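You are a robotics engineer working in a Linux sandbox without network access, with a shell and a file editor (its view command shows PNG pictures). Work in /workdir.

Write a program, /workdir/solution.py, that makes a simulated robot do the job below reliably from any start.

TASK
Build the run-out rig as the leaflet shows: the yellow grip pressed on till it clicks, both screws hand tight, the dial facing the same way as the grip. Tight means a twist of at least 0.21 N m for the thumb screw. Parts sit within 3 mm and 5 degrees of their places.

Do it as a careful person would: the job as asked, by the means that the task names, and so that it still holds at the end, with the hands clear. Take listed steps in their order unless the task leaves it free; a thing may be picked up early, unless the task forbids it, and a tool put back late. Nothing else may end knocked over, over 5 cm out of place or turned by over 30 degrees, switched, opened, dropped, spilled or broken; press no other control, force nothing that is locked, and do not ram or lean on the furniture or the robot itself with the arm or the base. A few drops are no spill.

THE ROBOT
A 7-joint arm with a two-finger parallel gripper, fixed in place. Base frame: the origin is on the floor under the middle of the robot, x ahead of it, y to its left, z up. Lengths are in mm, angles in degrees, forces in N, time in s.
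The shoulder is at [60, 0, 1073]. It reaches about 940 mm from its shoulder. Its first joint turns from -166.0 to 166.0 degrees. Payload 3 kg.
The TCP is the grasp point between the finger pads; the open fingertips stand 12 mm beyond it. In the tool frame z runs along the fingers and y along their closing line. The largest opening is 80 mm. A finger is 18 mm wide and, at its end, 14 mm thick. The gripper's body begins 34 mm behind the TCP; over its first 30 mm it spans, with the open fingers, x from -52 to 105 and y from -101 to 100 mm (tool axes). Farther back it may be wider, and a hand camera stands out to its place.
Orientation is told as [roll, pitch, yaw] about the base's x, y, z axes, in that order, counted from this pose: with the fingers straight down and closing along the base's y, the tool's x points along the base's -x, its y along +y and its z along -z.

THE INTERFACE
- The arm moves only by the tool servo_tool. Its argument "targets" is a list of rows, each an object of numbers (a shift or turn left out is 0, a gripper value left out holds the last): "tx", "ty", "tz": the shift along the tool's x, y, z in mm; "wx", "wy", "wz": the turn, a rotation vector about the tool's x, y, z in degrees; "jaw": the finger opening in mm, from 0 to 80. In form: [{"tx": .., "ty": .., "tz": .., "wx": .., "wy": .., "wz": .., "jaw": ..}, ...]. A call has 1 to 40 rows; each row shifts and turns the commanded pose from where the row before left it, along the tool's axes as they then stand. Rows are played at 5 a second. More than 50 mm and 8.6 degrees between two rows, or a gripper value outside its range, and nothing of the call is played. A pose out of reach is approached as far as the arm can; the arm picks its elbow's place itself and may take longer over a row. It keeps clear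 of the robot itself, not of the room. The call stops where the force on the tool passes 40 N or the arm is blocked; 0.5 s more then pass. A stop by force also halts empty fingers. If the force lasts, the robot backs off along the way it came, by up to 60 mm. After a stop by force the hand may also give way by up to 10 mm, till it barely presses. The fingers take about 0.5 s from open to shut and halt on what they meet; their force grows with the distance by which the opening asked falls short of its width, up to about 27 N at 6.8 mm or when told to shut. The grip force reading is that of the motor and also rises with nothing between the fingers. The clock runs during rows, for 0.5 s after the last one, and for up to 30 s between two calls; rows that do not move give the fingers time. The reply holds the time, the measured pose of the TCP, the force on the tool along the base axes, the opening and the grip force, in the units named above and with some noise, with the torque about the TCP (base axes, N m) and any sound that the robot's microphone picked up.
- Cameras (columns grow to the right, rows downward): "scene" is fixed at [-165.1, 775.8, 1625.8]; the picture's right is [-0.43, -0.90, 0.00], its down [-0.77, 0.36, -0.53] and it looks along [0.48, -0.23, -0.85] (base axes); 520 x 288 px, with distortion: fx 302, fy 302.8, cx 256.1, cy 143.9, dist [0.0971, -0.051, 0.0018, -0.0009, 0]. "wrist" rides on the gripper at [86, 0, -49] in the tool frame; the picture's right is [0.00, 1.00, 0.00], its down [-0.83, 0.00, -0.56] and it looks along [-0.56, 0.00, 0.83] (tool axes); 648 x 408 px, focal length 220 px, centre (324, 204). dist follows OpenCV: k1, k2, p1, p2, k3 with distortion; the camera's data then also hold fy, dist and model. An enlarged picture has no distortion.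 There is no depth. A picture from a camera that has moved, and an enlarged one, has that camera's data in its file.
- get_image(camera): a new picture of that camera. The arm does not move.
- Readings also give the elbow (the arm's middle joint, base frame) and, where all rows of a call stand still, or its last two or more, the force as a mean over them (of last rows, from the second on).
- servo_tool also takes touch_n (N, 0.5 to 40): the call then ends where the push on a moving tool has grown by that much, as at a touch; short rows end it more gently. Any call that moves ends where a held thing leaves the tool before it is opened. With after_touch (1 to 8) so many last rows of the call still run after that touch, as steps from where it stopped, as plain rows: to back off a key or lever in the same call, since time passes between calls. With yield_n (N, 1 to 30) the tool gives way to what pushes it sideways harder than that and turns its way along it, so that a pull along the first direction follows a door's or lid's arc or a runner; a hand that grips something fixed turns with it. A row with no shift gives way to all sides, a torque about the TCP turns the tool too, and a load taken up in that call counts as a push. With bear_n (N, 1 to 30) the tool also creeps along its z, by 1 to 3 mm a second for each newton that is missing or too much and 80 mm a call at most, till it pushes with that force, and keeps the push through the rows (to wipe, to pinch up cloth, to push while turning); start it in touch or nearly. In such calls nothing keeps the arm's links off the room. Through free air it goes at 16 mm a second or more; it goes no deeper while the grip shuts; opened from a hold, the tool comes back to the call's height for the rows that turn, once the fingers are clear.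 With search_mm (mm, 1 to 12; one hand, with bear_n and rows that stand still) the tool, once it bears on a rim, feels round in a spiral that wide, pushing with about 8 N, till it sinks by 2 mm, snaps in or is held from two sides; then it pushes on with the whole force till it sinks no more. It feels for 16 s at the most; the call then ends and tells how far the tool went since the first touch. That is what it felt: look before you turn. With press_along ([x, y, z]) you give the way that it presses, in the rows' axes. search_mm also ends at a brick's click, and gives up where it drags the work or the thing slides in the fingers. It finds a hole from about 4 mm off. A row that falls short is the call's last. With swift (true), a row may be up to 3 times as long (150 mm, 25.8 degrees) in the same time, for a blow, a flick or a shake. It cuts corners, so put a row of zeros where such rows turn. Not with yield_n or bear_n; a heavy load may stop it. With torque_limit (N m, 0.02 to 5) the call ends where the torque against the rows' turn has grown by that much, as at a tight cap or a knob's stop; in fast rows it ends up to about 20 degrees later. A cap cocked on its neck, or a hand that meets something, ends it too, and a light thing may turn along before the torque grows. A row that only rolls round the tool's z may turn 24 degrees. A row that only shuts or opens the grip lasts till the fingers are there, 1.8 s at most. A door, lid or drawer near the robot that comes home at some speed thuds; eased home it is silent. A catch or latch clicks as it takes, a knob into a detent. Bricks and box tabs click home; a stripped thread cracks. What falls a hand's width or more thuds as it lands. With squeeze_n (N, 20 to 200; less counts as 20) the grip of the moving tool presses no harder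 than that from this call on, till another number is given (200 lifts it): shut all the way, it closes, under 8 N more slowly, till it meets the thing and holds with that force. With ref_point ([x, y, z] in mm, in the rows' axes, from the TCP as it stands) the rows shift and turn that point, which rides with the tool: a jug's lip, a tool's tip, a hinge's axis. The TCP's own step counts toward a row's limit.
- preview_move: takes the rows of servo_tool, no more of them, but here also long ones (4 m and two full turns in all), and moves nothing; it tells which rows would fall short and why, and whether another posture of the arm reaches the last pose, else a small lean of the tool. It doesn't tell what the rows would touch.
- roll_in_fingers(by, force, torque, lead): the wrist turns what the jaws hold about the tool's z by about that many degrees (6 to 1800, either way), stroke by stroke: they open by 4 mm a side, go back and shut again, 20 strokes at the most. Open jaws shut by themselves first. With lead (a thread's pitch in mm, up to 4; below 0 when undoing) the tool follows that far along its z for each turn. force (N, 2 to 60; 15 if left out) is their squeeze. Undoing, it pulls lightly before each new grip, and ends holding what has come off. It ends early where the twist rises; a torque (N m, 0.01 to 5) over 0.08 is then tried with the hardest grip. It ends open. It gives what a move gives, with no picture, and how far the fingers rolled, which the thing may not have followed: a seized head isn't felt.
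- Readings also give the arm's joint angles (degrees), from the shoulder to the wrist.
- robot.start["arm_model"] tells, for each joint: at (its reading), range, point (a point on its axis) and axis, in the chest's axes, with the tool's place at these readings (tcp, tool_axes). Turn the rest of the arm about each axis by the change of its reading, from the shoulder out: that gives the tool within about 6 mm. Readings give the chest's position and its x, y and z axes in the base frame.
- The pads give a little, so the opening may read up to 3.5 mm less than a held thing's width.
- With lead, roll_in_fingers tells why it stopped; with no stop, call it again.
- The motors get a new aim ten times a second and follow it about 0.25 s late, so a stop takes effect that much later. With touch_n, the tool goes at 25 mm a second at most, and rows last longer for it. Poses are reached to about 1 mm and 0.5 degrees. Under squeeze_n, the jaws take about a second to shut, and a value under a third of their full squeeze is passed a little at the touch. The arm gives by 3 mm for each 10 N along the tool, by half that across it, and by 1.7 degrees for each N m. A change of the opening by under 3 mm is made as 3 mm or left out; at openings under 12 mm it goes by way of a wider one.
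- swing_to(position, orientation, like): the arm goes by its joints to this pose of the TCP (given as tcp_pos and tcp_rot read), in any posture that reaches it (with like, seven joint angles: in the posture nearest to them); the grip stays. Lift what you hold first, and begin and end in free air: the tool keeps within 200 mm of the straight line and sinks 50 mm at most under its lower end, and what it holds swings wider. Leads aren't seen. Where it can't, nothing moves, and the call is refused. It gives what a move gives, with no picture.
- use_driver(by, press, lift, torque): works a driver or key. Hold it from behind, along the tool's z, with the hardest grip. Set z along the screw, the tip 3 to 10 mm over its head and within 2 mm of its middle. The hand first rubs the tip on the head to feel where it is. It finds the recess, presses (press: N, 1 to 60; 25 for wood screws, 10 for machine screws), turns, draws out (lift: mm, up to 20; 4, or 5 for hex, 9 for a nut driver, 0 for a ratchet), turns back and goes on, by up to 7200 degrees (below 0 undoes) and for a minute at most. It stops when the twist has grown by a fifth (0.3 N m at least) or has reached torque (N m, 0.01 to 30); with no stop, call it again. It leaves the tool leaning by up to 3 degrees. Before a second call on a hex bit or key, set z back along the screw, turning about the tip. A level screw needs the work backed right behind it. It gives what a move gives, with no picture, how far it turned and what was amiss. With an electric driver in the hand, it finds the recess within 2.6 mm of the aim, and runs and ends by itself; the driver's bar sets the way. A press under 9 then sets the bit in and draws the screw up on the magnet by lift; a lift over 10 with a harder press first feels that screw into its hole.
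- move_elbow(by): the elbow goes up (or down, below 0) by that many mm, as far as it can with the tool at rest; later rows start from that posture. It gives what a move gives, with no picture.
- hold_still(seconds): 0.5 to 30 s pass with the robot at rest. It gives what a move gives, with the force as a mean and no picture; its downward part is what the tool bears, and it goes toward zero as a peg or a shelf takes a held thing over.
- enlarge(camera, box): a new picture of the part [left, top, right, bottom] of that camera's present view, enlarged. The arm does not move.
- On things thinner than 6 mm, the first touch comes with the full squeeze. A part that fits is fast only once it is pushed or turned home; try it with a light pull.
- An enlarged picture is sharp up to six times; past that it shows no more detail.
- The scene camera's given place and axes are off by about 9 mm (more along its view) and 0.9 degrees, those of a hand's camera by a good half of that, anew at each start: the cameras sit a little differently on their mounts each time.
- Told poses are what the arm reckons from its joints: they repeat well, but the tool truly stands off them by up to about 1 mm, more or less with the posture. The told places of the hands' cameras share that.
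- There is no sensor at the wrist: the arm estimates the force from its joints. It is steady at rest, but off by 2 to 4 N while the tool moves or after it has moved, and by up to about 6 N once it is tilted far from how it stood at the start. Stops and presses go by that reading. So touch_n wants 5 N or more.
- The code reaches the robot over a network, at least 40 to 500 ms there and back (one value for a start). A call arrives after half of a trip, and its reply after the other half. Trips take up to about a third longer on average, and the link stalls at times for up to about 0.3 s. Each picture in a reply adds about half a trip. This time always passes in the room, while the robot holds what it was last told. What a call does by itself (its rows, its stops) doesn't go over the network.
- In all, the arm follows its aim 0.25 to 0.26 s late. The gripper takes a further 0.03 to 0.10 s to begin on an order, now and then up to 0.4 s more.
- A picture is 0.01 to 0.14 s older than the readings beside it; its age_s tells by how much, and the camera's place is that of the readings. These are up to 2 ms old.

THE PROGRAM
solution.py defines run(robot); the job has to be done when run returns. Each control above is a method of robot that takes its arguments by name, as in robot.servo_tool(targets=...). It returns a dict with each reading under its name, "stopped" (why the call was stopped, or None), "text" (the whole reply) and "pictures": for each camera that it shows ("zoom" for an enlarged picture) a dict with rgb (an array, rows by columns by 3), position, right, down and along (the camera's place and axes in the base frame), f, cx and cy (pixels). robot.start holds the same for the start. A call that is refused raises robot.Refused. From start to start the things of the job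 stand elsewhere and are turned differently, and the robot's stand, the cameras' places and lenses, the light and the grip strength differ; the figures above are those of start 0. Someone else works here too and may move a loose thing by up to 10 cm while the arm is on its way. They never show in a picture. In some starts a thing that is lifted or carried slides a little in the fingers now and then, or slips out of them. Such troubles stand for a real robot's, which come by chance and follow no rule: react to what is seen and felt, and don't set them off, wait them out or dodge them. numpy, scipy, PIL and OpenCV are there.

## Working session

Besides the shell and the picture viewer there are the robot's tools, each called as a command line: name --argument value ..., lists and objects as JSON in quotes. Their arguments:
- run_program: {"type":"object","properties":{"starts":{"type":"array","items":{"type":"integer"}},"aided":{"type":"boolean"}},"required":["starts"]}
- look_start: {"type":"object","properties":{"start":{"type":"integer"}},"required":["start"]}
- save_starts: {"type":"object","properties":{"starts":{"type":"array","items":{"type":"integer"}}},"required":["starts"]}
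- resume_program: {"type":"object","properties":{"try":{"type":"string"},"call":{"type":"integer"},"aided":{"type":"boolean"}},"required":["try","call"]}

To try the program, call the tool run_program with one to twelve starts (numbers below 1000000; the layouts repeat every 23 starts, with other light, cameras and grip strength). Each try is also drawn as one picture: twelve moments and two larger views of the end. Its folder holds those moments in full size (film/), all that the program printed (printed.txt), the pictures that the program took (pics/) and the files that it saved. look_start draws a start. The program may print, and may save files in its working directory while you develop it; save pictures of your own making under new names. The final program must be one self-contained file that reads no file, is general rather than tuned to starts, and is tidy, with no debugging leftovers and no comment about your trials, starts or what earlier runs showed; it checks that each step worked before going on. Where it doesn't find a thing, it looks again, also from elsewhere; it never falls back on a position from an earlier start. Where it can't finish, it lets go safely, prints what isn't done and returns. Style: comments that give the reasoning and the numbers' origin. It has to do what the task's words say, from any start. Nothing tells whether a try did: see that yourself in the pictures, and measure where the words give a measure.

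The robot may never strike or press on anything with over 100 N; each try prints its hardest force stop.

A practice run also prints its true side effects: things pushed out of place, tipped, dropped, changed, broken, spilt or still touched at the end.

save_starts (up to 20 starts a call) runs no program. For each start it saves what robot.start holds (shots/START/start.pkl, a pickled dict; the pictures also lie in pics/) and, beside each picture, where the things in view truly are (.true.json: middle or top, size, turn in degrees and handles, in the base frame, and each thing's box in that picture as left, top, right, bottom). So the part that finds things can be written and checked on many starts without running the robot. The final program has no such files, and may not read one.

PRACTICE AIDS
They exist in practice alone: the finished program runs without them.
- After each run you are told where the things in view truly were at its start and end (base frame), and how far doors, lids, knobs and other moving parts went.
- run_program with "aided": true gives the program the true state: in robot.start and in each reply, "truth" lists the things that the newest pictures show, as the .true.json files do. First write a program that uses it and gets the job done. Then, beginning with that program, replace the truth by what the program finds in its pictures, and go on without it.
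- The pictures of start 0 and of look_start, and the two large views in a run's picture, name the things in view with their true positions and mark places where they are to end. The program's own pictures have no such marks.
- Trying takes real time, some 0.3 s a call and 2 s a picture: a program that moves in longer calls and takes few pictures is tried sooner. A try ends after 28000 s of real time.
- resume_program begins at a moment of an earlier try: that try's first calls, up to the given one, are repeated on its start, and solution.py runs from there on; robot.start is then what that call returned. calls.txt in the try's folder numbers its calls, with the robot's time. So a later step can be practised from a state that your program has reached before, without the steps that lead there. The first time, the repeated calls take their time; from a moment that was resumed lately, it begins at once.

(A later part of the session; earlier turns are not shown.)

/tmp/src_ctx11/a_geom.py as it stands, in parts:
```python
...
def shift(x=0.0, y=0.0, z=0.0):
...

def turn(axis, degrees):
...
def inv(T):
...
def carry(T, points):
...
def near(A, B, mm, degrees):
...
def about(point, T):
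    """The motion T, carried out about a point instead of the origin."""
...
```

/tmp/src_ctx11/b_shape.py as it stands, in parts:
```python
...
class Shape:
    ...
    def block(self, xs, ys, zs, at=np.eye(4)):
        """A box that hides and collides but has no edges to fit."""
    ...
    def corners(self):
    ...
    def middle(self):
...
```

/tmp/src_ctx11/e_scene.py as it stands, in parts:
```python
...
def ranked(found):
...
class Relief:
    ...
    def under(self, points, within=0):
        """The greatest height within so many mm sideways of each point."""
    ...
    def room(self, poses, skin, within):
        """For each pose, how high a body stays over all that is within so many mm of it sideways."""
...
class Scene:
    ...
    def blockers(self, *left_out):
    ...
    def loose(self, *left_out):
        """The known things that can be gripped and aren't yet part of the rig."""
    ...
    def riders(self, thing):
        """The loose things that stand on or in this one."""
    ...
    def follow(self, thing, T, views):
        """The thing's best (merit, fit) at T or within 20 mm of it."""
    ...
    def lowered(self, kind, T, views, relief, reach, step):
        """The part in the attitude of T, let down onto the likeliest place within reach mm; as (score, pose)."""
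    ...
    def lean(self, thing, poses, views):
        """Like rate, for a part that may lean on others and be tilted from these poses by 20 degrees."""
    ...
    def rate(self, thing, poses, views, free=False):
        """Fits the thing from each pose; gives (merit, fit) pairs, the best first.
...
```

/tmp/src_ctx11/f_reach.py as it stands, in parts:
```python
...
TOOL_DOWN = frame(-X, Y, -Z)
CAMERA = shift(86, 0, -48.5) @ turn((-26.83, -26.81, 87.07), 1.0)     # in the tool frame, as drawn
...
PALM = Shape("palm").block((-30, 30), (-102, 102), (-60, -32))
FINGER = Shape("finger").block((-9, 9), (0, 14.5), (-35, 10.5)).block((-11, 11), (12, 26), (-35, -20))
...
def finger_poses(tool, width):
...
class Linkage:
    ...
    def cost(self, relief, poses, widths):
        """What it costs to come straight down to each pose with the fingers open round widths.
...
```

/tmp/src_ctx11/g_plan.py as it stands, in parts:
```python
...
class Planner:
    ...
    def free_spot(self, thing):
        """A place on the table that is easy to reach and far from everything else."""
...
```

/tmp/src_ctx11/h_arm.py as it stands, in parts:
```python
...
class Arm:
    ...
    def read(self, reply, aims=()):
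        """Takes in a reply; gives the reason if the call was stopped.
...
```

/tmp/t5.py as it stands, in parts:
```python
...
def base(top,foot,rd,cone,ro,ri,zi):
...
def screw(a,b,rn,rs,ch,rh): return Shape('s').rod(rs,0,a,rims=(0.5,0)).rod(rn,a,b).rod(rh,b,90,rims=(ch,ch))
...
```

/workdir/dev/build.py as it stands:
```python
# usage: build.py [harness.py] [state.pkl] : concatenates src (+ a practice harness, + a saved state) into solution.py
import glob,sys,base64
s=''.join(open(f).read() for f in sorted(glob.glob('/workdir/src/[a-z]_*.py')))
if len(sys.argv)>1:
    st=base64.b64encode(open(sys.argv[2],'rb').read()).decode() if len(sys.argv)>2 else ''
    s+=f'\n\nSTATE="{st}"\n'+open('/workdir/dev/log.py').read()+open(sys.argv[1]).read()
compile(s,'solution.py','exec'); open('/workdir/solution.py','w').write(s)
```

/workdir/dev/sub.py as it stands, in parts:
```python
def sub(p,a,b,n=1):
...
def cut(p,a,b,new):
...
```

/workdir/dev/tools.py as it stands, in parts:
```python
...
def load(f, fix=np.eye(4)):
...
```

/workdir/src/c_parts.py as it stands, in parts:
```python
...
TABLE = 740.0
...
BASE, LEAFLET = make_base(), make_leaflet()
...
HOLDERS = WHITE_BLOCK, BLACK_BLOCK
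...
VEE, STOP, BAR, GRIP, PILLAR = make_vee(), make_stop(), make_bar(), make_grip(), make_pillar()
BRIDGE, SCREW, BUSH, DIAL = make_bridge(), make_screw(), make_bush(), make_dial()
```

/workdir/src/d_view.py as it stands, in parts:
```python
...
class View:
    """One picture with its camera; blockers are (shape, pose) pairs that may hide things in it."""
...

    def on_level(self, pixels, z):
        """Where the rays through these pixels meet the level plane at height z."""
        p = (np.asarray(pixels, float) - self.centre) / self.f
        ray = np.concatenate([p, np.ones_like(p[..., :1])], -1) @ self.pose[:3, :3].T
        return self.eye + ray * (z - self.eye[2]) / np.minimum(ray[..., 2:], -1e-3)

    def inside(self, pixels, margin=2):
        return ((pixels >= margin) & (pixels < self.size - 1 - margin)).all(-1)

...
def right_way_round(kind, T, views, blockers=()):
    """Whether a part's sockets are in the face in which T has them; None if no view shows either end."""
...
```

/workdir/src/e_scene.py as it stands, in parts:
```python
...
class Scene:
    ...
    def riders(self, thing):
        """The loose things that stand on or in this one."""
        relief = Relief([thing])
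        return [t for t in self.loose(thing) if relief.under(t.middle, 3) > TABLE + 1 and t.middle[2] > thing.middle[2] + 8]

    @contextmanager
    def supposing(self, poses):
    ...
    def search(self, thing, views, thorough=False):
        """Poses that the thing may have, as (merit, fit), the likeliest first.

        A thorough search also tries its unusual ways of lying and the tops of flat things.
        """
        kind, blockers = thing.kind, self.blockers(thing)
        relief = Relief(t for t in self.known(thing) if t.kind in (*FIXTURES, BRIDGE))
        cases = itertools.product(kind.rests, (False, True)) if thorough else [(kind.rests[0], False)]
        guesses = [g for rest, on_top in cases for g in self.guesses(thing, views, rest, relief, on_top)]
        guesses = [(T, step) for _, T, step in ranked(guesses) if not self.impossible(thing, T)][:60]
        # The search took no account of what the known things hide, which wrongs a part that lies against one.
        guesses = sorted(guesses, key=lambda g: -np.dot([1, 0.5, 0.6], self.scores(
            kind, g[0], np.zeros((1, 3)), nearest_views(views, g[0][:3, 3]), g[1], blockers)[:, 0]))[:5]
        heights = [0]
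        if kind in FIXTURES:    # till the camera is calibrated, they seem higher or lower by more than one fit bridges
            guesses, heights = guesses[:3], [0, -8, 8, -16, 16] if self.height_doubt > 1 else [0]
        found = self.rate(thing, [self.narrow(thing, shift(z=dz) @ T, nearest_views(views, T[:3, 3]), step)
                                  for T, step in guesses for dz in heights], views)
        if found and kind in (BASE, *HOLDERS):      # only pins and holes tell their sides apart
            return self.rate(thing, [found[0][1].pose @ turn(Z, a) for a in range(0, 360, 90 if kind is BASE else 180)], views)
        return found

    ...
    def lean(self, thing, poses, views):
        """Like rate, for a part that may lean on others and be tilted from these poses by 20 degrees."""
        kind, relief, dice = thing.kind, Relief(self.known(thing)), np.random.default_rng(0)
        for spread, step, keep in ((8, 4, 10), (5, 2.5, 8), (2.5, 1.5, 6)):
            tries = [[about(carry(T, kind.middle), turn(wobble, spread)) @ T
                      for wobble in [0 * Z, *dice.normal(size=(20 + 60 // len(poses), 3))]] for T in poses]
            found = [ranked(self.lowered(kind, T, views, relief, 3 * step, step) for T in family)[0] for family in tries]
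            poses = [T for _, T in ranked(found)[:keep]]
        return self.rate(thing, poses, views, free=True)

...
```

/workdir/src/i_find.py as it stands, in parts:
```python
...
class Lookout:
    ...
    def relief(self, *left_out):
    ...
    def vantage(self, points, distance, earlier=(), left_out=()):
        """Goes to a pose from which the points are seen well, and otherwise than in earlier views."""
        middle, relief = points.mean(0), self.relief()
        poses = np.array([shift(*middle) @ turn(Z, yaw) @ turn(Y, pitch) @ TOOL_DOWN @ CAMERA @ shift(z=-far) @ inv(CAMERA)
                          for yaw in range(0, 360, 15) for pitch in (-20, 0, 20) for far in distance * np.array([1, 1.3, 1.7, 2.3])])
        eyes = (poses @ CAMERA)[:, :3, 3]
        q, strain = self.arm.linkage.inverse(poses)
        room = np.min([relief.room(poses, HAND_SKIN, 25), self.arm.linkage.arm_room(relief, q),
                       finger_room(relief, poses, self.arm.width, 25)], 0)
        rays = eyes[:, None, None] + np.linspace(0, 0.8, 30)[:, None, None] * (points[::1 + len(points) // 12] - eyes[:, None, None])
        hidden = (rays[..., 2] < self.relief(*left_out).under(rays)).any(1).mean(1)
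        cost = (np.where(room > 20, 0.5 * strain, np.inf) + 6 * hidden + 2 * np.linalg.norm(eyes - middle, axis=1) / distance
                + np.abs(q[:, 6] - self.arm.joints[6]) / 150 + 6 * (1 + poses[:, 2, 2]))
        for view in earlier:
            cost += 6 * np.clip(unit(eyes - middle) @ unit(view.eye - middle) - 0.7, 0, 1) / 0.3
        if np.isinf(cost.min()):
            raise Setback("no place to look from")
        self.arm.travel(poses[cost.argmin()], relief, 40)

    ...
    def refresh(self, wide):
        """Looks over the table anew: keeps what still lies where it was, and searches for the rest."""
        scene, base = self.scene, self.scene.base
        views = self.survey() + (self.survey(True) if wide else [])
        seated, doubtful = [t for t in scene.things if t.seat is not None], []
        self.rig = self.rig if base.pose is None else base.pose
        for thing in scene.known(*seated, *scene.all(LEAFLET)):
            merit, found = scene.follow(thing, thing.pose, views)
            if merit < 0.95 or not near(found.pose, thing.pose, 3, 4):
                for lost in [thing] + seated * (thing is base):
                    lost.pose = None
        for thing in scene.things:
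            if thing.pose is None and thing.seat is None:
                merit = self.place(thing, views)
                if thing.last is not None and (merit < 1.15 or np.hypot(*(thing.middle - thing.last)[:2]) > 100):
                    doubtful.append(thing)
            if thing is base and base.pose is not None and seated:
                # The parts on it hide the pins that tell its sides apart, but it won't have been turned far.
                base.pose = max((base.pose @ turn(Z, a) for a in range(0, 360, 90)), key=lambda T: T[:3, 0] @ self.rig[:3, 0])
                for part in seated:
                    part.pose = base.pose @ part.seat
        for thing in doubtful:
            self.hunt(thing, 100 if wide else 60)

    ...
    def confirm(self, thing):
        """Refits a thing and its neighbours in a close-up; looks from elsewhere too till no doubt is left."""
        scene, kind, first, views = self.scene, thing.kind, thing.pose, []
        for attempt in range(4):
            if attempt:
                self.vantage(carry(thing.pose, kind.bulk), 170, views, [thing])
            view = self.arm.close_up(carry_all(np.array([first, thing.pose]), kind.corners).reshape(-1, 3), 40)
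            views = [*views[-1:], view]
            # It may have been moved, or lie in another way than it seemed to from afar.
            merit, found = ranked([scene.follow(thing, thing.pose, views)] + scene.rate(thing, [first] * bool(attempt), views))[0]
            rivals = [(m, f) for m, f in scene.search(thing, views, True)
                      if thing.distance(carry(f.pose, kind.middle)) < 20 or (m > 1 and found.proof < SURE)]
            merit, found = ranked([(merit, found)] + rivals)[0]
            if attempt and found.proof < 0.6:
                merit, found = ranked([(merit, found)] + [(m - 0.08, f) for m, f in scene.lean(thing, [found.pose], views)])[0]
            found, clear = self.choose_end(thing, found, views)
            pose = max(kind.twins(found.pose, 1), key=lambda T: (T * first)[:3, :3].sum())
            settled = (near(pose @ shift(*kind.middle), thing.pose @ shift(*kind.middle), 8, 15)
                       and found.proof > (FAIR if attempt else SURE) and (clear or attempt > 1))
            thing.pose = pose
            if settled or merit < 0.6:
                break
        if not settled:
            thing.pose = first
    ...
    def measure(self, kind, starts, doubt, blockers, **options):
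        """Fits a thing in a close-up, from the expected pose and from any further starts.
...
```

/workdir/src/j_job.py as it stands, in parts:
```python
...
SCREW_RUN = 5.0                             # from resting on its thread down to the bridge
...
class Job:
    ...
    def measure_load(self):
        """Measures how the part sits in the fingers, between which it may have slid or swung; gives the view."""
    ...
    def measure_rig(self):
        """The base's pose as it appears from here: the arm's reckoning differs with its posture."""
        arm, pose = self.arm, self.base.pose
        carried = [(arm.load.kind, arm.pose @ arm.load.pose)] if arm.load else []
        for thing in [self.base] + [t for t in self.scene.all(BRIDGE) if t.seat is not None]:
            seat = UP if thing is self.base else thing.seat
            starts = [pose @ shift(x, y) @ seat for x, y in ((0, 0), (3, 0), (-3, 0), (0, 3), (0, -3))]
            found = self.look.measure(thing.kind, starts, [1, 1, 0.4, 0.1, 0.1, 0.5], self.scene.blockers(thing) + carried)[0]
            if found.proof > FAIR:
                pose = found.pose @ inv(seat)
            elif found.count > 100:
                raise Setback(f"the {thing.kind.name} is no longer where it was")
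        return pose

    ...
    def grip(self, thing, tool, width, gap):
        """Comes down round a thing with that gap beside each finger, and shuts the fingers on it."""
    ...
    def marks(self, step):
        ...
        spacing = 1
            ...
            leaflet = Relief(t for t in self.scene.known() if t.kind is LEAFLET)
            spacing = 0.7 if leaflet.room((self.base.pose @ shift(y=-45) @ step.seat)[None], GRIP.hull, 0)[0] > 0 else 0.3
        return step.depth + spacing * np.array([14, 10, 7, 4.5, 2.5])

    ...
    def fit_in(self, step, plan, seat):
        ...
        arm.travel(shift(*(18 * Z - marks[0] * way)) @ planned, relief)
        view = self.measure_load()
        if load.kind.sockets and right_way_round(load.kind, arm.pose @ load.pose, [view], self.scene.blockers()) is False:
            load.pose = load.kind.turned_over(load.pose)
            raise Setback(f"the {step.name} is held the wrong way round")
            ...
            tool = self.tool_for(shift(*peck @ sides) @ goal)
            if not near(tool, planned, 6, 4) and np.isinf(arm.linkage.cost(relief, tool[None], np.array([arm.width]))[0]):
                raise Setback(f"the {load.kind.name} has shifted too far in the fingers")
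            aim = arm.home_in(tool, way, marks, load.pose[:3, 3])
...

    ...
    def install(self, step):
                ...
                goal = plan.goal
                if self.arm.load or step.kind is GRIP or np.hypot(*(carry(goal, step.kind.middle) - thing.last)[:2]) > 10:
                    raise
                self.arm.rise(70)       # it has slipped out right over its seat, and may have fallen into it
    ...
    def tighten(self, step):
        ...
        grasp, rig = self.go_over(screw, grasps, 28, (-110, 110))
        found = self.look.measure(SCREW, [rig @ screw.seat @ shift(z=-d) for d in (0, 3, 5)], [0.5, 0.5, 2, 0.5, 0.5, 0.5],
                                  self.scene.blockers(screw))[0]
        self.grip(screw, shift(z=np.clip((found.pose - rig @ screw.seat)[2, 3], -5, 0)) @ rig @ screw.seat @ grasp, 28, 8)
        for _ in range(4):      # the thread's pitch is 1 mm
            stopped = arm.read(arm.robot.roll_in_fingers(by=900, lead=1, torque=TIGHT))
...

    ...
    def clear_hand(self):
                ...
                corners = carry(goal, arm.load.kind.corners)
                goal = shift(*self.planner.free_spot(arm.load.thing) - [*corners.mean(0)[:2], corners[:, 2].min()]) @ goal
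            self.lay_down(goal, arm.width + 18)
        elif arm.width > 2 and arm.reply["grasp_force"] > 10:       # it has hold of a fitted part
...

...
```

```bash
cd /workdir; cat src/a_geom.py src/h_arm.py
```

```text
"""Builds the run-out rig in the leaflet's order.

Every part is found with the wrist camera by fitting its edge model to pictures, is
measured again in the fingers, and is checked in its seat before the next one is fetched.
Poses are 4x4 matrices in the robot's base frame; lengths are in mm, angles in degrees.
"""
import itertools
from collections import Counter
from contextlib import contextmanager, suppress
from functools import cached_property, partial

import cv2
import numpy as np
from scipy.optimize import least_squares
from scipy.spatial.transform import Rotation

X, Y, Z = np.eye(3)


# ---------------------------------------------------------------- geometry

def unit(v):
    v = np.asarray(v, float)
    return v / np.maximum(np.linalg.norm(v, axis=-1, keepdims=True), 1e-9)


def shift(x=0.0, y=0.0, z=0.0):
    T = np.eye(4)
    T[:3, 3] = x, y, z
    return T


def turn(axis, degrees):
    T = np.eye(4)
    T[:3, :3] = cv2.Rodrigues(np.radians(degrees) * np.asarray(axis, float))[0]
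    return T


def frame(x, y, z, origin=(0, 0, 0)):
    T = np.eye(4)
    T[:3] = np.stack([x, y, z, origin], 1)
    return T


def inv(T):
    out = np.eye(4)
    out[:3, :3] = T[:3, :3].T
    out[:3, 3] = -T[:3, :3].T @ T[:3, 3]
    return out


def carry(T, points):
    return np.asarray(points, float) @ T[:3, :3].T + T[:3, 3]


def carry_all(poses, points):
    """The points as each pose carries them."""
    rows = poses[:, :3].reshape(-1, 4).astype(np.float32) @ np.c_[points, np.ones(len(points))].T.astype(np.float32)
    return rows.reshape(len(poses), 3, len(points)).transpose(0, 2, 1)


def rotvec(T):
    return Rotation.from_matrix(T[:3, :3]).as_rotvec(degrees=True)


def from_six(d):
    """The pose that is shifted by d[:3] and turned by the rotation vector d[3:]."""
    return shift(*d[:3]) @ turn(d[3:], 1.0)


def to_six(T):
    return np.r_[T[:3, 3], rotvec(T)]


def near(A, B, mm, degrees):
    d = to_six(inv(A) @ B)
    return np.linalg.norm(d[:3]) < mm and np.linalg.norm(d[3:]) < degrees


def about(point, T):
    """The motion T, carried out about a point instead of the origin."""
    return shift(*point) @ T @ shift(*-np.asarray(point, float))


def angle(a, b):
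    return np.degrees(np.arccos(np.clip(unit(a) @ unit(b), -1, 1)))


def heading(v):
    return np.degrees(np.arctan2(v[1], v[0]))


def swing_onto(a, b):
    """The least turn that lays direction a on direction b."""
    axis = np.cross(a, b)
    if np.linalg.norm(axis) < 1e-9:
        axis = np.cross(a, X if abs(a[0]) < 0.9 else Y)
    return turn(unit(axis), angle(a, b))


def between(A, B, s):
    """The pose a fraction s of the straight way from A to B."""
    T = A @ turn(rotvec(inv(A) @ B), s)
    T[:3, 3] = (1 - s) * A[:3, 3] + s * B[:3, 3]
    return T


# ---------------------------------------------------------------- moving and looking

class Setback(Exception):
    """A step went wrong in a way that a fresh look and another attempt may mend."""


class Load:
    """A thing in the fingers: its pose in the tool frame and the opening that it was gripped at."""

    def __init__(self, thing, pose, width):
        self.thing, self.kind, self.pose, self.width = thing, thing.kind, pose, width


class Arm:
    """The robot's controls in terms of poses."""

    def __init__(self, robot):
        self.robot, self.linkage = robot, Linkage(robot.start)
        self.mount_fix, self.load = np.eye(4), None
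        self.read(robot.start)

    def read(self, reply, aims=()):
        """Takes in a reply; gives the reason if the call was stopped.

        Rows count from the commanded pose, which the tool lags behind. It is the one of aims
        that is nearest to the tool, unless the tool has left them all.
        """
        self.reply, self.width = reply, reply["width"]
        self.joints, self.force = np.array(reply["joint angles"], float), np.array(reply["force"], float)
        self.pose = shift(*reply["tcp_pos"])
        self.pose[:3, :3] = Rotation.from_euler("xyz", reply["tcp_rot"], degrees=True).as_matrix() @ TOOL_DOWN[:3, :3]
        self.aim = min(aims, key=lambda T: np.linalg.norm((T - self.pose)[:3, 3]), default=self.pose)
        if not near(self.aim, self.pose, 5 + 0.7 * np.linalg.norm(self.force), 2.5):
            self.aim = self.pose
        if self.load:
            thing = self.load.thing
            thing.last = carry(self.pose @ self.load.pose, thing.kind.middle)
            if self.width < 2:
                self.load = None
                raise Setback(f"the {thing.kind.name} has slipped out of the fingers")
        return reply["stopped"]

    def move(self, *poses, step=45.0, rest=0, **options):
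        """Goes straight from pose to pose at step mm a row; gives the reason if it was stopped."""
        path = [self.aim]
        for pose in poses:
            first, d = path[-1], to_six(inv(path[-1]) @ pose)
            n = int(max(np.linalg.norm(d[:3]) / step, np.linalg.norm(d[3:]) / min(8, 1 + step / 3))) + 1
            path += [between(first, pose, (k + 1) / n) for k in range(n)]
        path += [path[-1]] * rest
        for k in range(0, len(path) - 1, 40):
            legs = list(zip(path[k:k + 40], path[k + 1:k + 41]))
            rows = [dict(zip(("tx", "ty", "tz", "wx", "wy", "wz"), to_six(inv(a) @ b).tolist())) for a, b in legs]
            reply = self.robot.servo_tool(targets=rows, **options)
            if reply["stopped"]:
                return self.read(reply, [between(a, b, s) for a, b in legs for s in np.linspace(0, 1, 16)])
            self.read(reply, [legs[-1][1]])
        return None

    def home_in(self, goal, way, marks, tip=(0, 0, 0)):
        """Nears the goal along a direction, halting at each of the marks (mm short of it).

        The joints stick, so the tool lags by up to 2 mm. That changes little along a straight
        line, and is steered out at a tip in the tool frame. Gives the pose to aim for from here on.
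        """
        aim, pushes = goal, []
        for mark in marks:
            stopped = self.move(shift(*-mark * way) @ aim, step=8, touch_n=10)
            pushes.append(-self.force @ way)
            if stopped or pushes[-1] > pushes[0] + 9:
                raise Setback("the hand has met something")
            aim = shift(*0.6 * (carry(goal, tip) - mark * way - carry(self.pose, tip))) @ aim
        return aim

    def rise(self, height, step=12):
        return self.move(shift(z=height) @ self.aim, step=step)

    def jaws(self, width):
        self.read(self.robot.servo_tool(targets=[{"jaw": float(np.clip(width, 0, 80))}]), [self.aim])

    def polar(self, T, q7):
        """A pose as reach, bearing, height, lean (two numbers) and spin, unwound as the last joint is."""
        out = T[:3, 3] - self.linkage.shoulder
        local = turn(Z, -heading(out)) @ T
        lean = swing_onto(-Z, local[:3, 2])
        spin = heading((inv(lean @ TOOL_DOWN) @ local)[:3, 0])
        return np.r_[np.hypot(*out[:2]), heading(out), T[2, 3], rotvec(lean)[:2], q7 + (spin - q7 + 180) % 360 - 180]

    def unpolar(self, p):
        return (shift(*self.linkage.shoulder[:2]) @ turn(Z, p[1]) @ shift(p[0], 0, p[2]) @ turn((p[3], p[4], 0), 1.0)
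                @ TOOL_DOWN @ turn(Z, p[5]))

    def route(self, goal, q7, relief):
        """A way to the goal: straight up, round the shoulder high enough over everything, straight down."""
        first, last = self.polar(self.aim, self.joints[6]), self.polar(goal, q7)
        span = np.abs(last - first) * (1, np.radians(max(first[0], last[0])), 1, 5.5, 5.5, 5.5)
        s = np.linspace(0, 1, int(np.linalg.norm(span) / 40) + 3)[:, None]
        skin = [HAND_SKIN, *(carry(T, FINGER_SKIN) for T in finger_poses(np.eye(4), self.width))]
        skin = np.vstack(skin + ([carry(self.load.pose, self.load.kind.skin(6))] if self.load else []))
        routes, ends = [], np.zeros(2)
        if self.load:       # it is kept as low as the way allows, so that it can't fall far
            low = min(first[2], last[2])
            ends, first[2], last[2] = np.array([first[2], last[2]]) - low, low, low
        for inward in (0, 70, 140, 220, 300):
            track = first + s * (last - first)
            track[:, 0] -= np.minimum(inward * np.sin(np.pi * s[:, 0]) ** 0.7, np.maximum(track[:, 0] - 330, 0))
            poses = np.array([self.unpolar(p) for p in track])
            # The rows cut corners and a load may hang askew, hence 25 mm all round.
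            need = np.maximum(25 - relief.room(poses, skin, 25), 0)
            need = np.maximum(need, 30 - self.linkage.arm_room(relief, self.linkage.inverse(poses)[0]))
            need[[0, -1]] = np.maximum(need[[0, -1]], ends)
            need = np.max([need, np.r_[need[1:], 0], np.r_[0, need[:-1]]], 0)
            need[[0, -1]] = np.minimum(need[[0, -1]], ends + 150)
            poses[:, 2, 3] += np.minimum(np.maximum.accumulate(need), np.maximum.accumulate(need[::-1])[::-1])
            beyond = np.isinf(self.linkage.inverse(poses)[1]).sum()
            routes.append((300 * beyond + need.max() + 0.5 * inward, poses))
            if not beyond and need.max() < ends.max() + 60:
                break
        return min(routes, key=lambda r: r[0])[1]

    def travel(self, goal, relief, slack=8):
        """Goes through free air to within slack mm of a pose, in the posture that was planned for it."""
        (q,), _ = self.linkage.inverse(goal[None])
        for attempt in range(2):
            # A load goes at a careful 125 mm/s, for what is lost on the way flies on as fast as the hand.
            stopped = self.move(*self.route(goal, q[6], relief), goal, step=25 if self.load else 45)
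            if not stopped:
                break
            if self.load or attempt:
                raise Setback(f"stopped on the way ({stopped})")
        # The arm picks its elbow's place itself and may wind up till it falls short. A swing by
        # the joints undoes that, but needs headroom.
        headroom = np.clip(TABLE + 330 - goal[2, 3], 0, 130)
        if not near(goal, self.pose, 8, 3) or np.abs(self.joints - q).max() > (80 if headroom else 30):
            if headroom:
                self.rise(headroom, step=30)
            self.swing(shift(z=headroom) @ goal)
            if headroom:
                self.move(goal, step=30, touch_n=15)
        if not near(self.aim, self.pose, 2, 0.5):       # stops leave the commanded pose a little uncertain
            self.aim = self.pose
        if not near(goal, self.pose, slack, slack / 2):
            raise Setback("the arm falls short of its goal")

    def swing(self, goal):
        """Goes by the joints to a pose, if the robot finds a way."""
        angles = Rotation.from_matrix((goal @ TOOL_DOWN)[:3, :3]).as_euler("xyz", degrees=True)
        like = self.linkage.inverse(goal[None])[0][0]
        with suppress(self.robot.Refused):
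            reply = self.robot.swing_to(position=goal[:3, 3].tolist(), orientation=angles.tolist(), like=like.tolist())
            self.read(reply, [goal])

    def picture(self, box):
        """An enlarged picture of a part of the wrist camera's view."""
        picture = self.robot.enlarge(camera="wrist", box=[int(round(b)) for b in box])["pictures"]["zoom"]
        view = View(picture, self.mount_fix, [(PALM, self.pose), *((FINGER, T) for T in finger_poses(self.pose, self.width))])
        view.told[:3, 3] = self.pose[:3, 3] + view.told[:3, :3] @ -inv(CAMERA)[:3, 3]
        view.pose, view.tool = view.told @ self.mount_fix, self.pose
        return view

    def close_up(self, points, margin=12.0):
        """The most enlarged picture that holds these points, with a margin in mm."""
        p = carry(inv(self.pose @ CAMERA @ self.mount_fix), points)
        depth = np.maximum(p[:, 2:], 30)
        low, high = (((p[:, :2] + side * margin) / depth * 220 + FRAME / 2) for side in (-1, 1))
        low, high = np.clip(low.min(0), 0, FRAME), np.clip(high.max(0), 0, FRAME)
        half = FRAME / 2 * np.clip(((high - low) / FRAME).max(), 1 / 5, 1)
        middle = np.clip((low + high) / 2, half, FRAME - half)
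        return self.picture([*(middle - half), *(middle + half)])
```

```bash
cd /workdir; grep -n "\.tool\b" src/*.py; cat src/g_plan.py
```

```text
src/f_reach.py:46:        self.tool = (model["tcp"] - point[5]) @ axis[6]
src/f_reach.py:47:        self.side = np.linalg.norm(model["tcp"] - point[5] - self.tool * axis[6])   # the wrist's offset
src/f_reach.py:58:        poses[:, :3, :3], poses[:, :3, 3] = frames[7], wrist + hand @ (-self.side, 0, self.tool)
src/f_reach.py:72:        span = tcp - self.tool * z + self.side * (x * c - y * s) - self.shoulder
src/h_arm.py:160:        view.pose, view.tool = view.told @ self.mount_fix, self.pose


# ---------------------------------------------------------------- choosing grasps

class Transfer:
    """One carry: the tool's pose in the part, the part's width there, its goal, and the opening to let go with."""

    def __init__(self, grasp, width, goal, release, final, cost):
        self.grasp, self.width, self.goal, self.release = grasp, width, goal, min(80.0, release)
        self.final, self.cost = final, cost


def levelled(tools):
    """The tool poses, with closing lines that slope by 17 to 40 degrees turned to a slope of 12."""
    line, out = tools[:, :3, 1], tools.copy()
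    slope = np.degrees(np.arcsin(np.clip(line[:, 2:], -1, 1)))
    excess = np.where((np.abs(slope) > 17) & (np.abs(slope) < 40), slope - 12 * np.sign(slope), 0)
    out[:, :3, :3] = Rotation.from_rotvec(excess * unit(np.cross(Z, line)), degrees=True).as_matrix() @ tools[:, :3, :3]
    return out


class Planner:
    """Finds the next carry of a part, by way of a free spot on the table if one grasp can't do."""

    REGRASP = 3.0       # what setting a part down and taking it anew costs, on the scale of Linkage.cost

    def __init__(self, linkage, scene):
        self.linkage, self.scene = linkage, scene

    def relief(self, thing, pose):
        return Relief([*self.scene.known(thing), Thing(thing.kind, pose)])

    def approaches(self, relief, tools, widths, askew):
        """Costs, finger gaps and tool poses for these grasps.

        A part that lies askew is met by fingers that are more level and open wider; they square it as they shut.
        """
        if not askew:
            return (*self.linkage.cost(relief, tools, widths), tools)
        tools, extras = levelled(tools), np.array([0, 4, 8])
        costs, gaps = np.transpose([self.linkage.cost(relief, tools, np.minimum(widths + 2 * extra, 70))
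                                    for extra in extras], (1, 2, 0))
        best = np.arange(len(tools)), (costs + 0.1 * extras).argmin(1)
        return costs[best], (gaps + extras)[best], tools

    def options(self, thing, poses, run_up=None, askew=False):
        """For each grasp: the least cost over these equivalent poses, that pose, and the finger gap."""
        grasps, widths, _ = thing.kind.grasps
        relief, widths = self.relief(thing, poses[0]), np.tile(widths, len(poses))
        costs, gaps, tools = self.approaches(relief, (poses[:, None] @ grasps).reshape(-1, 4, 4), widths, askew)
        if run_up is not None:
            ok = np.isfinite(costs)
            costs[ok] = np.maximum(costs[ok], self.linkage.cost(relief, shift(*run_up) @ tools[ok], widths[ok])[0])
        best = costs.reshape(len(poses), -1).argmin(0)
        pick = best * len(grasps) + np.arange(len(grasps))
        return costs[pick], poses[best], gaps[pick]

    def seatings(self, thing, seats, run_up):
        """The options at the part's seats, without the grasps that can't fit it."""
        kind = thing.kind
        grasps, _, penalties = kind.grasps
        each = [self.options(thing, kind.twins(seat), run_up) for seat, _ in seats]
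        costs = np.array([cost + extra for (cost, _, _), (_, extra) in zip(each, seats)])
        best = costs.argmin(0), np.arange(len(grasps))
        cost = np.where(penalties < SPARE, costs[best], np.inf)
        way_in = np.array([seats[0][0]] + ([] if run_up is None else [shift(*run_up) @ seats[0][0]]))
        if Relief(self.scene.loose(thing)).room(way_in, kind.hull, 3).min() < 3:
            cost += np.inf
        sight = np.degrees(np.arccos(unit((grasps @ CAMERA)[:, :3, 3])[:, 2]))
        if kind in (SCREW, DIAL):
            # The camera has to see the long tip past the head, yet not square from the side,
            # whence it can't tell how far off the tip is.
            cost += np.where(sight < 25, np.inf, np.clip(sight - 60, 0, None) / 15)
        if kind is GRIP:    # seen along its axis, it doesn't show how it is tilted
            cost += np.clip(np.abs(sight - 90) - 65, 0, None) / 8
        if kind is BAR:     # it shouldn't point straight at the camera
            cost += np.clip(30 - np.linalg.norm((grasps @ CAMERA)[:, :2, 3], axis=1), 0, None) / 10
        return cost, np.array([e[1] for e in each])[best], np.array([e[2] for e in each])[best]

    def free_spot(self, thing):
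        """A place on the table that is easy to reach and far from everything else."""
        relief = Relief(self.scene.known(thing))
        free = cv2.distanceTransform((relief.height < TABLE + 1).astype(np.uint8), cv2.DIST_L2, 5)
        low, high = self.scene.outline.min(0), self.scene.outline.max(0)
        spots = np.mgrid[low[0]:high[0]:10, low[1]:high[1]:10, TABLE:TABLE + 1].reshape(3, -1).T
        room = np.minimum(np.minimum(free[relief.cells(spots)], self.scene.inset(spots) + 10), 140)
        far = np.linalg.norm((spots - self.linkage.shoulder)[:, :2], axis=1)
        away = np.linalg.norm(spots - self.scene.base.middle, axis=1)
        return spots[(room - 0.3 * np.clip(np.abs(far - 570) - 70, 0, None) - 0.06 * away).argmax()]

    def stages(self, thing):
        """The ways to lay the part on a free spot, each as its equivalent poses."""
        kind, spot = thing.kind, self.free_spot(thing)
        places = [shift(*spot) @ turn(Z, heading(spot - self.linkage.shoulder))]
        if kind is BAR:     # slanting fingertips reach below it, so it is let go just over the table
            places = [shift(z=5) @ places[0]]
        if kind in (GRIP, BUSH, STOP, VEE):     # these are so low that the hand can turn them only on a raised place
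            places += [block.pose @ shift(x, 0, height) for block in self.scene.known()
                       for holder, x, height in ((BLACK_BLOCK, -42, 42), (BLACK_BLOCK, 28, 42), (WHITE_BLOCK, -49, 30))
                       if block.kind is holder]
        for place, rest in itertools.product(places, kind.rests):
            upright = abs(rest[2, 2]) > 0.99
            for yaw in [0] if upright and not kind.period else range(0, kind.period if upright else 360, 90):
                yield kind.twins(place @ turn(Z, yaw) @ rest, 45 if upright else 180)

    def transfer(self, thing, seats, run_up=None):
        """The first carry of the cheapest way to one of the seats, given as (pose, extra cost).

        With no seats, it is a carry to a free spot.
        """
        grasps, widths, penalties = thing.kind.grasps

        def link(a, b):
            return (a[0] + b[0] + penalties).min()

        start, goal = self.options(thing, thing.kind.twins(thing.pose), askew=thing.askew), None
        if np.isinf(start[0].min()):
            return None
        if seats:
            goal = self.seatings(thing, seats, run_up)
            ends, togo = [goal], [0.0]
            if link(start, goal) > start[0].min() + goal[0].min() + self.REGRASP + 0.5:
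                stages = [self.options(thing, poses) for poses in self.stages(thing)]
                ends, togo = ends + stages, np.r_[0, np.full(len(stages), np.inf)]
                links = self.REGRASP + np.array([[link(stage, end) for end in ends] for stage in stages])
                for _ in range(4):      # turning a low part over takes up to four changes of grasp
                    togo[1:] = (links + togo).min(1)
        else:
            ends = [self.options(thing, poses) for poses in self.stages(thing)]
            togo = [0.0] * len(ends)
        totals = [link(start, end) + rest for end, rest in zip(ends, togo)]
        if np.isinf(min(totals)):
            return None
        end = ends[np.argmin(totals)]
        k = (start[0] + end[0] + penalties).argmin()
        twin = inv(thing.pose) @ start[1][k]
        return Transfer(twin @ grasps[k], widths[k], end[1][k] @ inv(twin), widths[k] + 2 * end[2][k], end is goal,
                        min(totals))

    def hindrance(self, part, seats, run_up):
        """The carry that gets out of the way what keeps a part from being fitted, as (thing, transfer)."""
        scene, spots = self.scene, (part.middle, seats[0][0][:3, 3])

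        def is_free():
            return self.transfer(part, seats, run_up) is not None

        neighbours = sorted(scene.loose(part), key=lambda t: min(map(t.distance, spots)))[:6]
        for k, other in enumerate(neighbours):
            gone = dict.fromkeys(t for t in neighbours[:k] if t.kind not in HOLDERS and t.kind is not BAR)
            with scene.supposing(gone):
                if gone and is_free():
                    break
                with scene.supposing({other: None}):
                    if not is_free():
                        continue
            spot = min(spots, key=other.distance)
            riders = [] if other.kind in HOLDERS else scene.riders(other)
            for thing in riders or [other] + [t for t in scene.loose() if t.kind in HOLDERS and other in scene.riders(t)]:
                if thing.kind in HOLDERS:
                    thing, plan = self.make_way(thing, part, partial(self.nudge, thing, other, spot, gone, is_free))
                else:
                    plan = self.transfer(thing, [])
                if plan:
                    return thing, plan
        return None

    def make_way(self, block, part, nudge):
        """The nudge of a block, or else the carry of a neighbour that hems it in, as (thing, transfer)."""
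        small = [t for t in self.scene.loose(part, *self.scene.riders(block)) if t.kind not in HOLDERS]
        small = sorted(small, key=lambda t: block.distance(t.middle))[:3]
        for k in range(len(small) + 1):
            with self.scene.supposing(dict.fromkeys(small[:k])):
                plan = nudge()
            if plan:
                return (small[k - 1], self.transfer(small[k - 1], [])) if k else (block, plan)
        return block, None

    def nudge(self, block, offender, spot, gone, is_free):
        """A drag of a holder block that takes the offender (itself or a rider) far enough from a spot.

        A block has to end within 50 mm and 30 degrees of where it stood.
        """
        scene, (grasps, widths, penalties) = self.scene, block.kind.grasps
        train, block.home = [block, *scene.riders(block)], block.pose if block.home is None else block.home
        relief, skin = Relief(scene.known(*train)), block.kind.skin(6) + Z
        goals = [about(carry(block.home, block.kind.middle), shift(*carry(turn(Z, way), 45 * X)) @ turn(Z, yaw)) @ block.home
                 for way in range(0, 360, 30) for yaw in (0, -12, 12, -25, 25)]
        goals = [G for G in goals if not near(G, block.pose, 8, 6)
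                 and relief.room(np.array([on_table(between(block.pose, G, s)) for s in (0.5, 1)]), skin, 3).min() > 0]
        points = carry(inv(block.pose) @ offender.pose, offender.kind.bulk)
        goals.sort(key=lambda G: -np.linalg.norm(carry(G, points) - spot, axis=1).min())
        start = self.options(block, block.pose[None])

        def dragged(G):
            return {t: G @ inv(block.pose) @ t.pose for t in train}

        # A drag that would do even if it fell somewhat short comes first.
        for share, goal in itertools.product((0.87, 1), goals[:10]):
            with scene.supposing(dragged(goal)):
                end = self.options(block, goal[None])
            costs = start[0] + end[0] + penalties
            k = costs.argmin()
            with scene.supposing({**dragged(between(block.home, goal, share)), **gone}):
                if np.isfinite(costs[k]) and is_free():
                    return Transfer(grasps[k], widths[k], goal, widths[k] + 2 * end[2][k], False, costs[k])
        return None

    def shove(self, thing):
        """A push with the shut fingers that slides a part to where they can take it, as (tool, shift); or None."""
        kind, others, best = thing.kind, Relief(self.scene.known(thing)), (np.inf, None)
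        if np.isfinite(self.options(thing, kind.twins(thing.pose), askew=thing.askew)[0].min()):
            return None     # what is lacking is not a grasp
        relief, hull = self.relief(thing, thing.pose), carry(thing.pose, kind.hull)
        middle, tips = carry(thing.pose, kind.bulk).mean(0), carry_all(np.array(finger_poses(UP, 0)), FINGER.corners)
        for bearing in range(0, 360, 15):
            way, tools = carry(turn(Z, bearing), X), []
            # A side of the fingertips meets the part low down, on the line through its middle.
            for yaw, tilt in itertools.product(range(0, 360, 90), (0, 20, -20, 40)):
                tool = turn(Z, bearing + yaw) @ turn(Y, tilt) @ TOOL_DOWN
                level = hull[:, 2].min() + 3.3 - carry(tool, tips)[..., 2].min()
                line = np.array([shift(*(*middle[:2], level) - back * way) @ tool for back in range(10, 110, 3)])
                clear = np.flatnonzero(finger_room(Relief([thing]), line, 5, 3) > 0)
                tools.append(line[clear[0] if len(clear) else -1])
            tools = np.array(tools)
            costs = self.linkage.cost(relief, tools, np.zeros(len(tools)))[0]
            for length in range(10, 130, 10):
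                move = shift(*length * way)
                costs = np.maximum(costs, self.linkage.cost(others, move @ tools, np.zeros(len(tools)))[0])
                if (np.isinf(costs.min()) or others.room((move @ thing.pose)[None], kind.hull, 0)[0] < -2
                        or self.scene.inset(middle + length * way) < 50):
                    break
                if length % 30 == 0 and costs.min() + length / 30 < best[0]:
                    cost = (self.options(thing, kind.twins(move @ thing.pose))[0] + kind.grasps[2]).min()
                    best = min(best, (costs.min() + length / 30 + cost, (tools[costs.argmin()], move)), key=lambda b: b[0])
        return best[1]

    def resting_place(self, thing, held, width):
        """A pose on a free spot in which to lay a part down just as it is held; None if there is none."""
        spot, best = self.free_spot(thing), (np.inf, None)
        relief = Relief(self.scene.known(thing))
        for rest in thing.kind.rests:
            poses = np.array([shift(*spot) @ turn(Z, yaw) @ T for yaw in range(0, 360, 20)
                              for T in thing.kind.twins(rest, 10)])
            costs = self.linkage.cost(relief, shift(z=3) @ poses @ inv(held), np.full(len(poses), width))[0]
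            best = min(best, (costs.min(), poses[costs.argmin()]), key=lambda b: b[0])
        return best[1]

    def twist(self, thing, grasps, width, swing):
        """The best of the grasps from which the hand can swing over a range of angles about the part's z axis."""
        turns = np.array([thing.pose @ turn(Z, a) for a in np.linspace(*swing, 1 + int(np.ceil(np.ptp(swing) / 12)))])
        poses = (turns @ np.array(grasps)[:, None]).reshape(-1, 4, 4)
        costs = self.linkage.cost(Relief(self.scene.known(thing)), poses, np.full(len(poses), width))[0]
        costs = costs.reshape(len(grasps), -1).max(1)
        q7 = self.linkage.inverse(poses)[0][:, 6].reshape(len(grasps), -1)
        costs[(np.abs(np.diff(q7)) > 90).any(1)] = np.inf       # it would pass the last joint's end
        return grasps[costs.argmin()] if np.isfinite(costs.min()) else None
```

```bash
cd /workdir; cat > /tmp/e2.py <<'E'
exec(open('dev/sub.py').read())
cut('d','    def on_level(','    def inside(','')
sub('e','''        return [t for t in self.loose(thing) if relief.under(t.middle, 3) > TABLE + 1 and t.middle[2] > thing.middle[2] + 8]
''','''        return [t for t in self.loose(thing)
                if relief.under(t.middle, 3) > TABLE + 1 and t.middle[2] > thing.middle[2] + 8]
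''')
sub('e','''            return self.rate(thing, [found[0][1].pose @ turn(Z, a) for a in range(0, 360, 90 if kind is BASE else 180)], views)
''','''            sides = [found[0][1].pose @ turn(Z, a) for a in range(0, 360, 90 if kind is BASE else 180)]
            return self.rate(thing, sides, views)
''')
sub('e','''            found = [ranked(self.lowered(kind, T, views, relief, 3 * step, step) for T in family)[0] for family in tries]
''','''            found = [ranked(self.lowered(kind, T, views, relief, 3 * step, step) for T in family)[0]
                     for family in tries]
''')
sub('g','''            for thing in riders or [other] + [t for t in scene.loose() if t.kind in HOLDERS and other in scene.riders(t)]:
''','''            bearers = [t for t in scene.loose() if t.kind in HOLDERS and other in scene.riders(t)]
            for thing in riders or [other] + bearers:
''')
sub('g','''        goals = [about(carry(block.home, block.kind.middle), shift(*carry(turn(Z, way), 45 * X)) @ turn(Z, yaw)) @ block.home
''','''        middle = carry(block.home, block.kind.middle)
        goals = [about(middle, shift(*carry(turn(Z, way), 45 * X)) @ turn(Z, yaw)) @ block.home
''')
sub('g','''                    best = min(best, (costs.min() + length / 30 + cost, (tools[costs.argmin()], move)), key=lambda b: b[0])
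''','''                    cost += costs.min() + length / 30
                    best = min(best, (cost, (tools[costs.argmin()], move)), key=lambda b: b[0])
''')
sub('h','''        view = View(picture, self.mount_fix, [(PALM, self.pose), *((FINGER, T) for T in finger_poses(self.pose, self.width))])
''','''        fingers = [(FINGER, T) for T in finger_poses(self.pose, self.width)]
        view = View(picture, self.mount_fix, [(PALM, self.pose), *fingers])
        # The camera's told place strays from the told tool's with the posture; its mount does not.
''')
sub('h','''        view.pose, view.tool = view.told @ self.mount_fix, self.pose
''','''        view.pose = view.told @ self.mount_fix
''')
sub('i','''        poses = np.array([shift(*middle) @ turn(Z, yaw) @ turn(Y, pitch) @ TOOL_DOWN @ CAMERA @ shift(z=-far) @ inv(CAMERA)
                          for yaw in range(0, 360, 15) for pitch in (-20, 0, 20) for far in distance * np.array([1, 1.3, 1.7, 2.3])])
        eyes = (poses @ CAMERA)[:, :3, 3]
''','''        cameras = np.array([shift(*middle) @ turn(Z, yaw) @ turn(Y, pitch) @ TOOL_DOWN @ CAMERA @ shift(z=-k * distance)
                            for yaw in range(0, 360, 15) for pitch in (-20, 0, 20) for k in (1, 1.3, 1.7, 2.3)])
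        poses, eyes = cameras @ inv(CAMERA), cameras[:, :3, 3]
''')
sub('i','''        rays = eyes[:, None, None] + np.linspace(0, 0.8, 30)[:, None, None] * (points[::1 + len(points) // 12] - eyes[:, None, None])
''','''        sights = points[::1 + len(points) // 12] - eyes[:, None, None]
        rays = eyes[:, None, None] + np.linspace(0, 0.8, 30)[:, None, None] * sights
''')
sub('i','''        cost = (np.where(room > 20, 0.5 * strain, np.inf) + 6 * hidden + 2 * np.linalg.norm(eyes - middle, axis=1) / distance
                + np.abs(q[:, 6] - self.arm.joints[6]) / 150 + 6 * (1 + poses[:, 2, 2]))
''','''        cost = (np.where(room > 20, 0.5 * strain, np.inf) + 6 * hidden + 6 * (1 + poses[:, 2, 2])
                + 2 * np.linalg.norm(eyes - middle, axis=1) / distance + np.abs(q[:, 6] - self.arm.joints[6]) / 150)
''')
sub('i','''                base.pose = max((base.pose @ turn(Z, a) for a in range(0, 360, 90)), key=lambda T: T[:3, 0] @ self.rig[:3, 0])
''','''                sides = [base.pose @ turn(Z, a) for a in range(0, 360, 90)]
                base.pose = max(sides, key=lambda T: T[:3, 0] @ self.rig[:3, 0])
''')
sub('i','''            merit, found = ranked([scene.follow(thing, thing.pose, views)] + scene.rate(thing, [first] * bool(attempt), views))[0]
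''','''            unmoved = scene.rate(thing, [first], views) if attempt else []
            merit, found = ranked([scene.follow(thing, thing.pose, views)] + unmoved)[0]
''')
sub('i','''                merit, found = ranked([(merit, found)] + [(m - 0.08, f) for m, f in scene.lean(thing, [found.pose], views)])[0]
''','''                leaning = [(m - 0.08, f) for m, f in scene.lean(thing, [found.pose], views)]
                merit, found = ranked([(merit, found)] + leaning)[0]
''')
sub('j','''            found = self.look.measure(thing.kind, starts, [1, 1, 0.4, 0.1, 0.1, 0.5], self.scene.blockers(thing) + carried)[0]
''','''            found = self.look.measure(thing.kind, starts, [1, 1, 0.4, 0.1, 0.1, 0.5],
                                      self.scene.blockers(thing) + carried)[0]
''')
sub('j','''            spacing = 0.7 if leaflet.room((self.base.pose @ shift(y=-45) @ step.seat)[None], GRIP.hull, 0)[0] > 0 else 0.3
''','''            outset = self.base.pose @ shift(y=-45) @ step.seat
            spacing = 0.7 if leaflet.room(outset[None], GRIP.hull, 0)[0] > 0 else 0.3
''')
sub('j','''        view = self.measure_load()
        if load.kind.sockets and right_way_round(load.kind, arm.pose @ load.pose, [view], self.scene.blockers()) is False:
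''','''        views = [self.measure_load()]
        if load.kind.sockets and right_way_round(load.kind, arm.pose @ load.pose, views) is False:
''')
sub('j','''            if not near(tool, planned, 6, 4) and np.isinf(arm.linkage.cost(relief, tool[None], np.array([arm.width]))[0]):
''','''            (cost,), _ = arm.linkage.cost(relief, tool[None], np.array([arm.width]))
            if np.isinf(cost) and not near(tool, planned, 6, 4):
''')
sub('j','''                if self.arm.load or step.kind is GRIP or np.hypot(*(carry(goal, step.kind.middle) - thing.last)[:2]) > 10:
''','''                aside = np.hypot(*(carry(goal, step.kind.middle) - thing.last)[:2])
                if self.arm.load or step.kind is GRIP or aside > 10:
''')
sub('j','''        found = self.look.measure(SCREW, [rig @ screw.seat @ shift(z=-d) for d in (0, 3, 5)], [0.5, 0.5, 2, 0.5, 0.5, 0.5],
                                  self.scene.blockers(screw))[0]
        self.grip(screw, shift(z=np.clip((found.pose - rig @ screw.seat)[2, 3], -5, 0)) @ rig @ screw.seat @ grasp, 28, 8)
''','''        seat = rig @ screw.seat
        found = self.look.measure(SCREW, [seat @ shift(z=-d) for d in (0, 3, 5)], [0.5, 0.5, 2, 0.5, 0.5, 0.5],
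                                  self.scene.blockers(screw))[0]
        self.grip(screw, shift(z=np.clip((found.pose - seat)[2, 3], -SCREW_RUN, 0)) @ seat @ grasp, 28, 8)
''')
sub('j','''                goal = shift(*self.planner.free_spot(arm.load.thing) - [*corners.mean(0)[:2], corners[:, 2].min()]) @ goal
''','''                foot = np.r_[corners.mean(0)[:2], corners[:, 2].min()]
                goal = shift(*self.planner.free_spot(arm.load.thing) - foot) @ goal
''')
E
python3 /tmp/e2.py; awk 'length>120{print FILENAME":"FNR":"length": "$0}' src/*.py; cat src/f_reach.py | sed -n 85,131p; grep -n "on_level" dev/*.py | head -3
```

```text
        ahead = unit(lean * axis3 * (1, 1, 0))

        def turned(first, second, axis):
            return np.arctan2(dot(np.cross(first, second), axis), dot(first, second))

        q = np.degrees(np.concatenate([np.arctan2(ahead[..., 1:2], ahead[..., :1]),
                                       lean * np.arccos(np.clip(axis3[..., 2:], -1, 1)),
                                       turned(np.cross(Z, ahead), axis4, axis3), q4, turned(axis4, axis6, axis5),
                                       turned(axis5, z, axis6), np.radians(q7) + 0 * q4], -1))
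        room = np.minimum(q - self.limits[:, 0], self.limits[:, 1] - q)
        bend = np.degrees(bend[..., 0])
        # Strain grows with a swung-out elbow, a twisted or straight wrist, a joint near its end
        # and an arm near its full stretch.
        strain = (5 * axis4[..., 2] ** 2 + (q[..., 2] / 120) ** 2 + (q[..., 4] / 130) ** 2
                  + 3 * np.clip(1 - q[..., 5] / 22, 0, 1.5) ** 2
                  + 2 * np.square(np.clip(1 - room / 25, 0, 1)).sum(-1) + 3 * np.clip(1 - bend / 40, 0, 1) ** 2)
        strain[(np.abs(sway[..., 0]) > 1) | (room.min(-1) < 6) | (bend < 11) | (np.abs(axis4[..., 2]) > 0.7)] = np.inf
        best = np.arange(len(poses)), strain.argmin(1)
        return q[best], strain[best]

    def arm_room(self, relief, q):
        balls = self.forward(q)[1]
        return (balls[..., 2] - np.maximum(relief.under(balls, 45) + 65, relief.under(balls, 70) + 40)).min(1)

    def cost(self, relief, poses, widths):
        """What it costs to come straight down to each pose with the fingers open round widths.

        Gives the costs (inf: impossible) and the widest gap beside each finger that keeps room.
        """
        costs, gaps = np.full(len(poses), np.inf), np.zeros(len(poses))
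        todo = np.flatnonzero((poses[:, 2, 2] < -0.3) & (np.abs(poses[:, 2, 1]) < 0.3))
        todo = todo[carry_all(poses[todo], np.vstack([HAND.corners, FINGER.corners]))[..., 2].min(1) > TABLE]
        todo = todo[finger_room(relief, poses[todo], widths[todo] + 5, 1) > 0.8]
        todo = todo[relief.room(poses[todo], HAND_SKIN, 6) > 4]
        poses, widths = poses[todo], widths[todo]
        q, strain = self.inverse(poses)
        arm_room = self.arm_room(relief, q) if len(q) else strain
        strain = np.where(arm_room < 10, np.inf, strain + self.inverse(shift(z=70) @ poses)[1])
        tight = 1.0 * (relief.room(poses, HAND_SKIN, 14) < 9) + 1.0 * (arm_room < 40)
        gap, pinch = np.full(len(todo), 2.5), np.full(len(todo), 2.5)
        for side, within, price in ((3.5, 2, 1.2), (5, 3, 0.4), (9, 4, 0)):
            clear = finger_room(relief, poses, widths + 2 * side, within) > 0.8
            gap[clear], pinch[clear] = side, price
        # Upright fingers that close on a level line grip and press most truly.
        posture = 2.5 * (1 + poses[:, 2, 2]) + 8 * np.abs(poses[:, 2, 1])
        costs[todo], gaps[todo] = 0.5 * strain + tight + pinch + posture, gap
        return costs, gaps
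```

```bash
cd /workdir; python3 dev/build.py dev/h5.py
```

```text
(no output)
```

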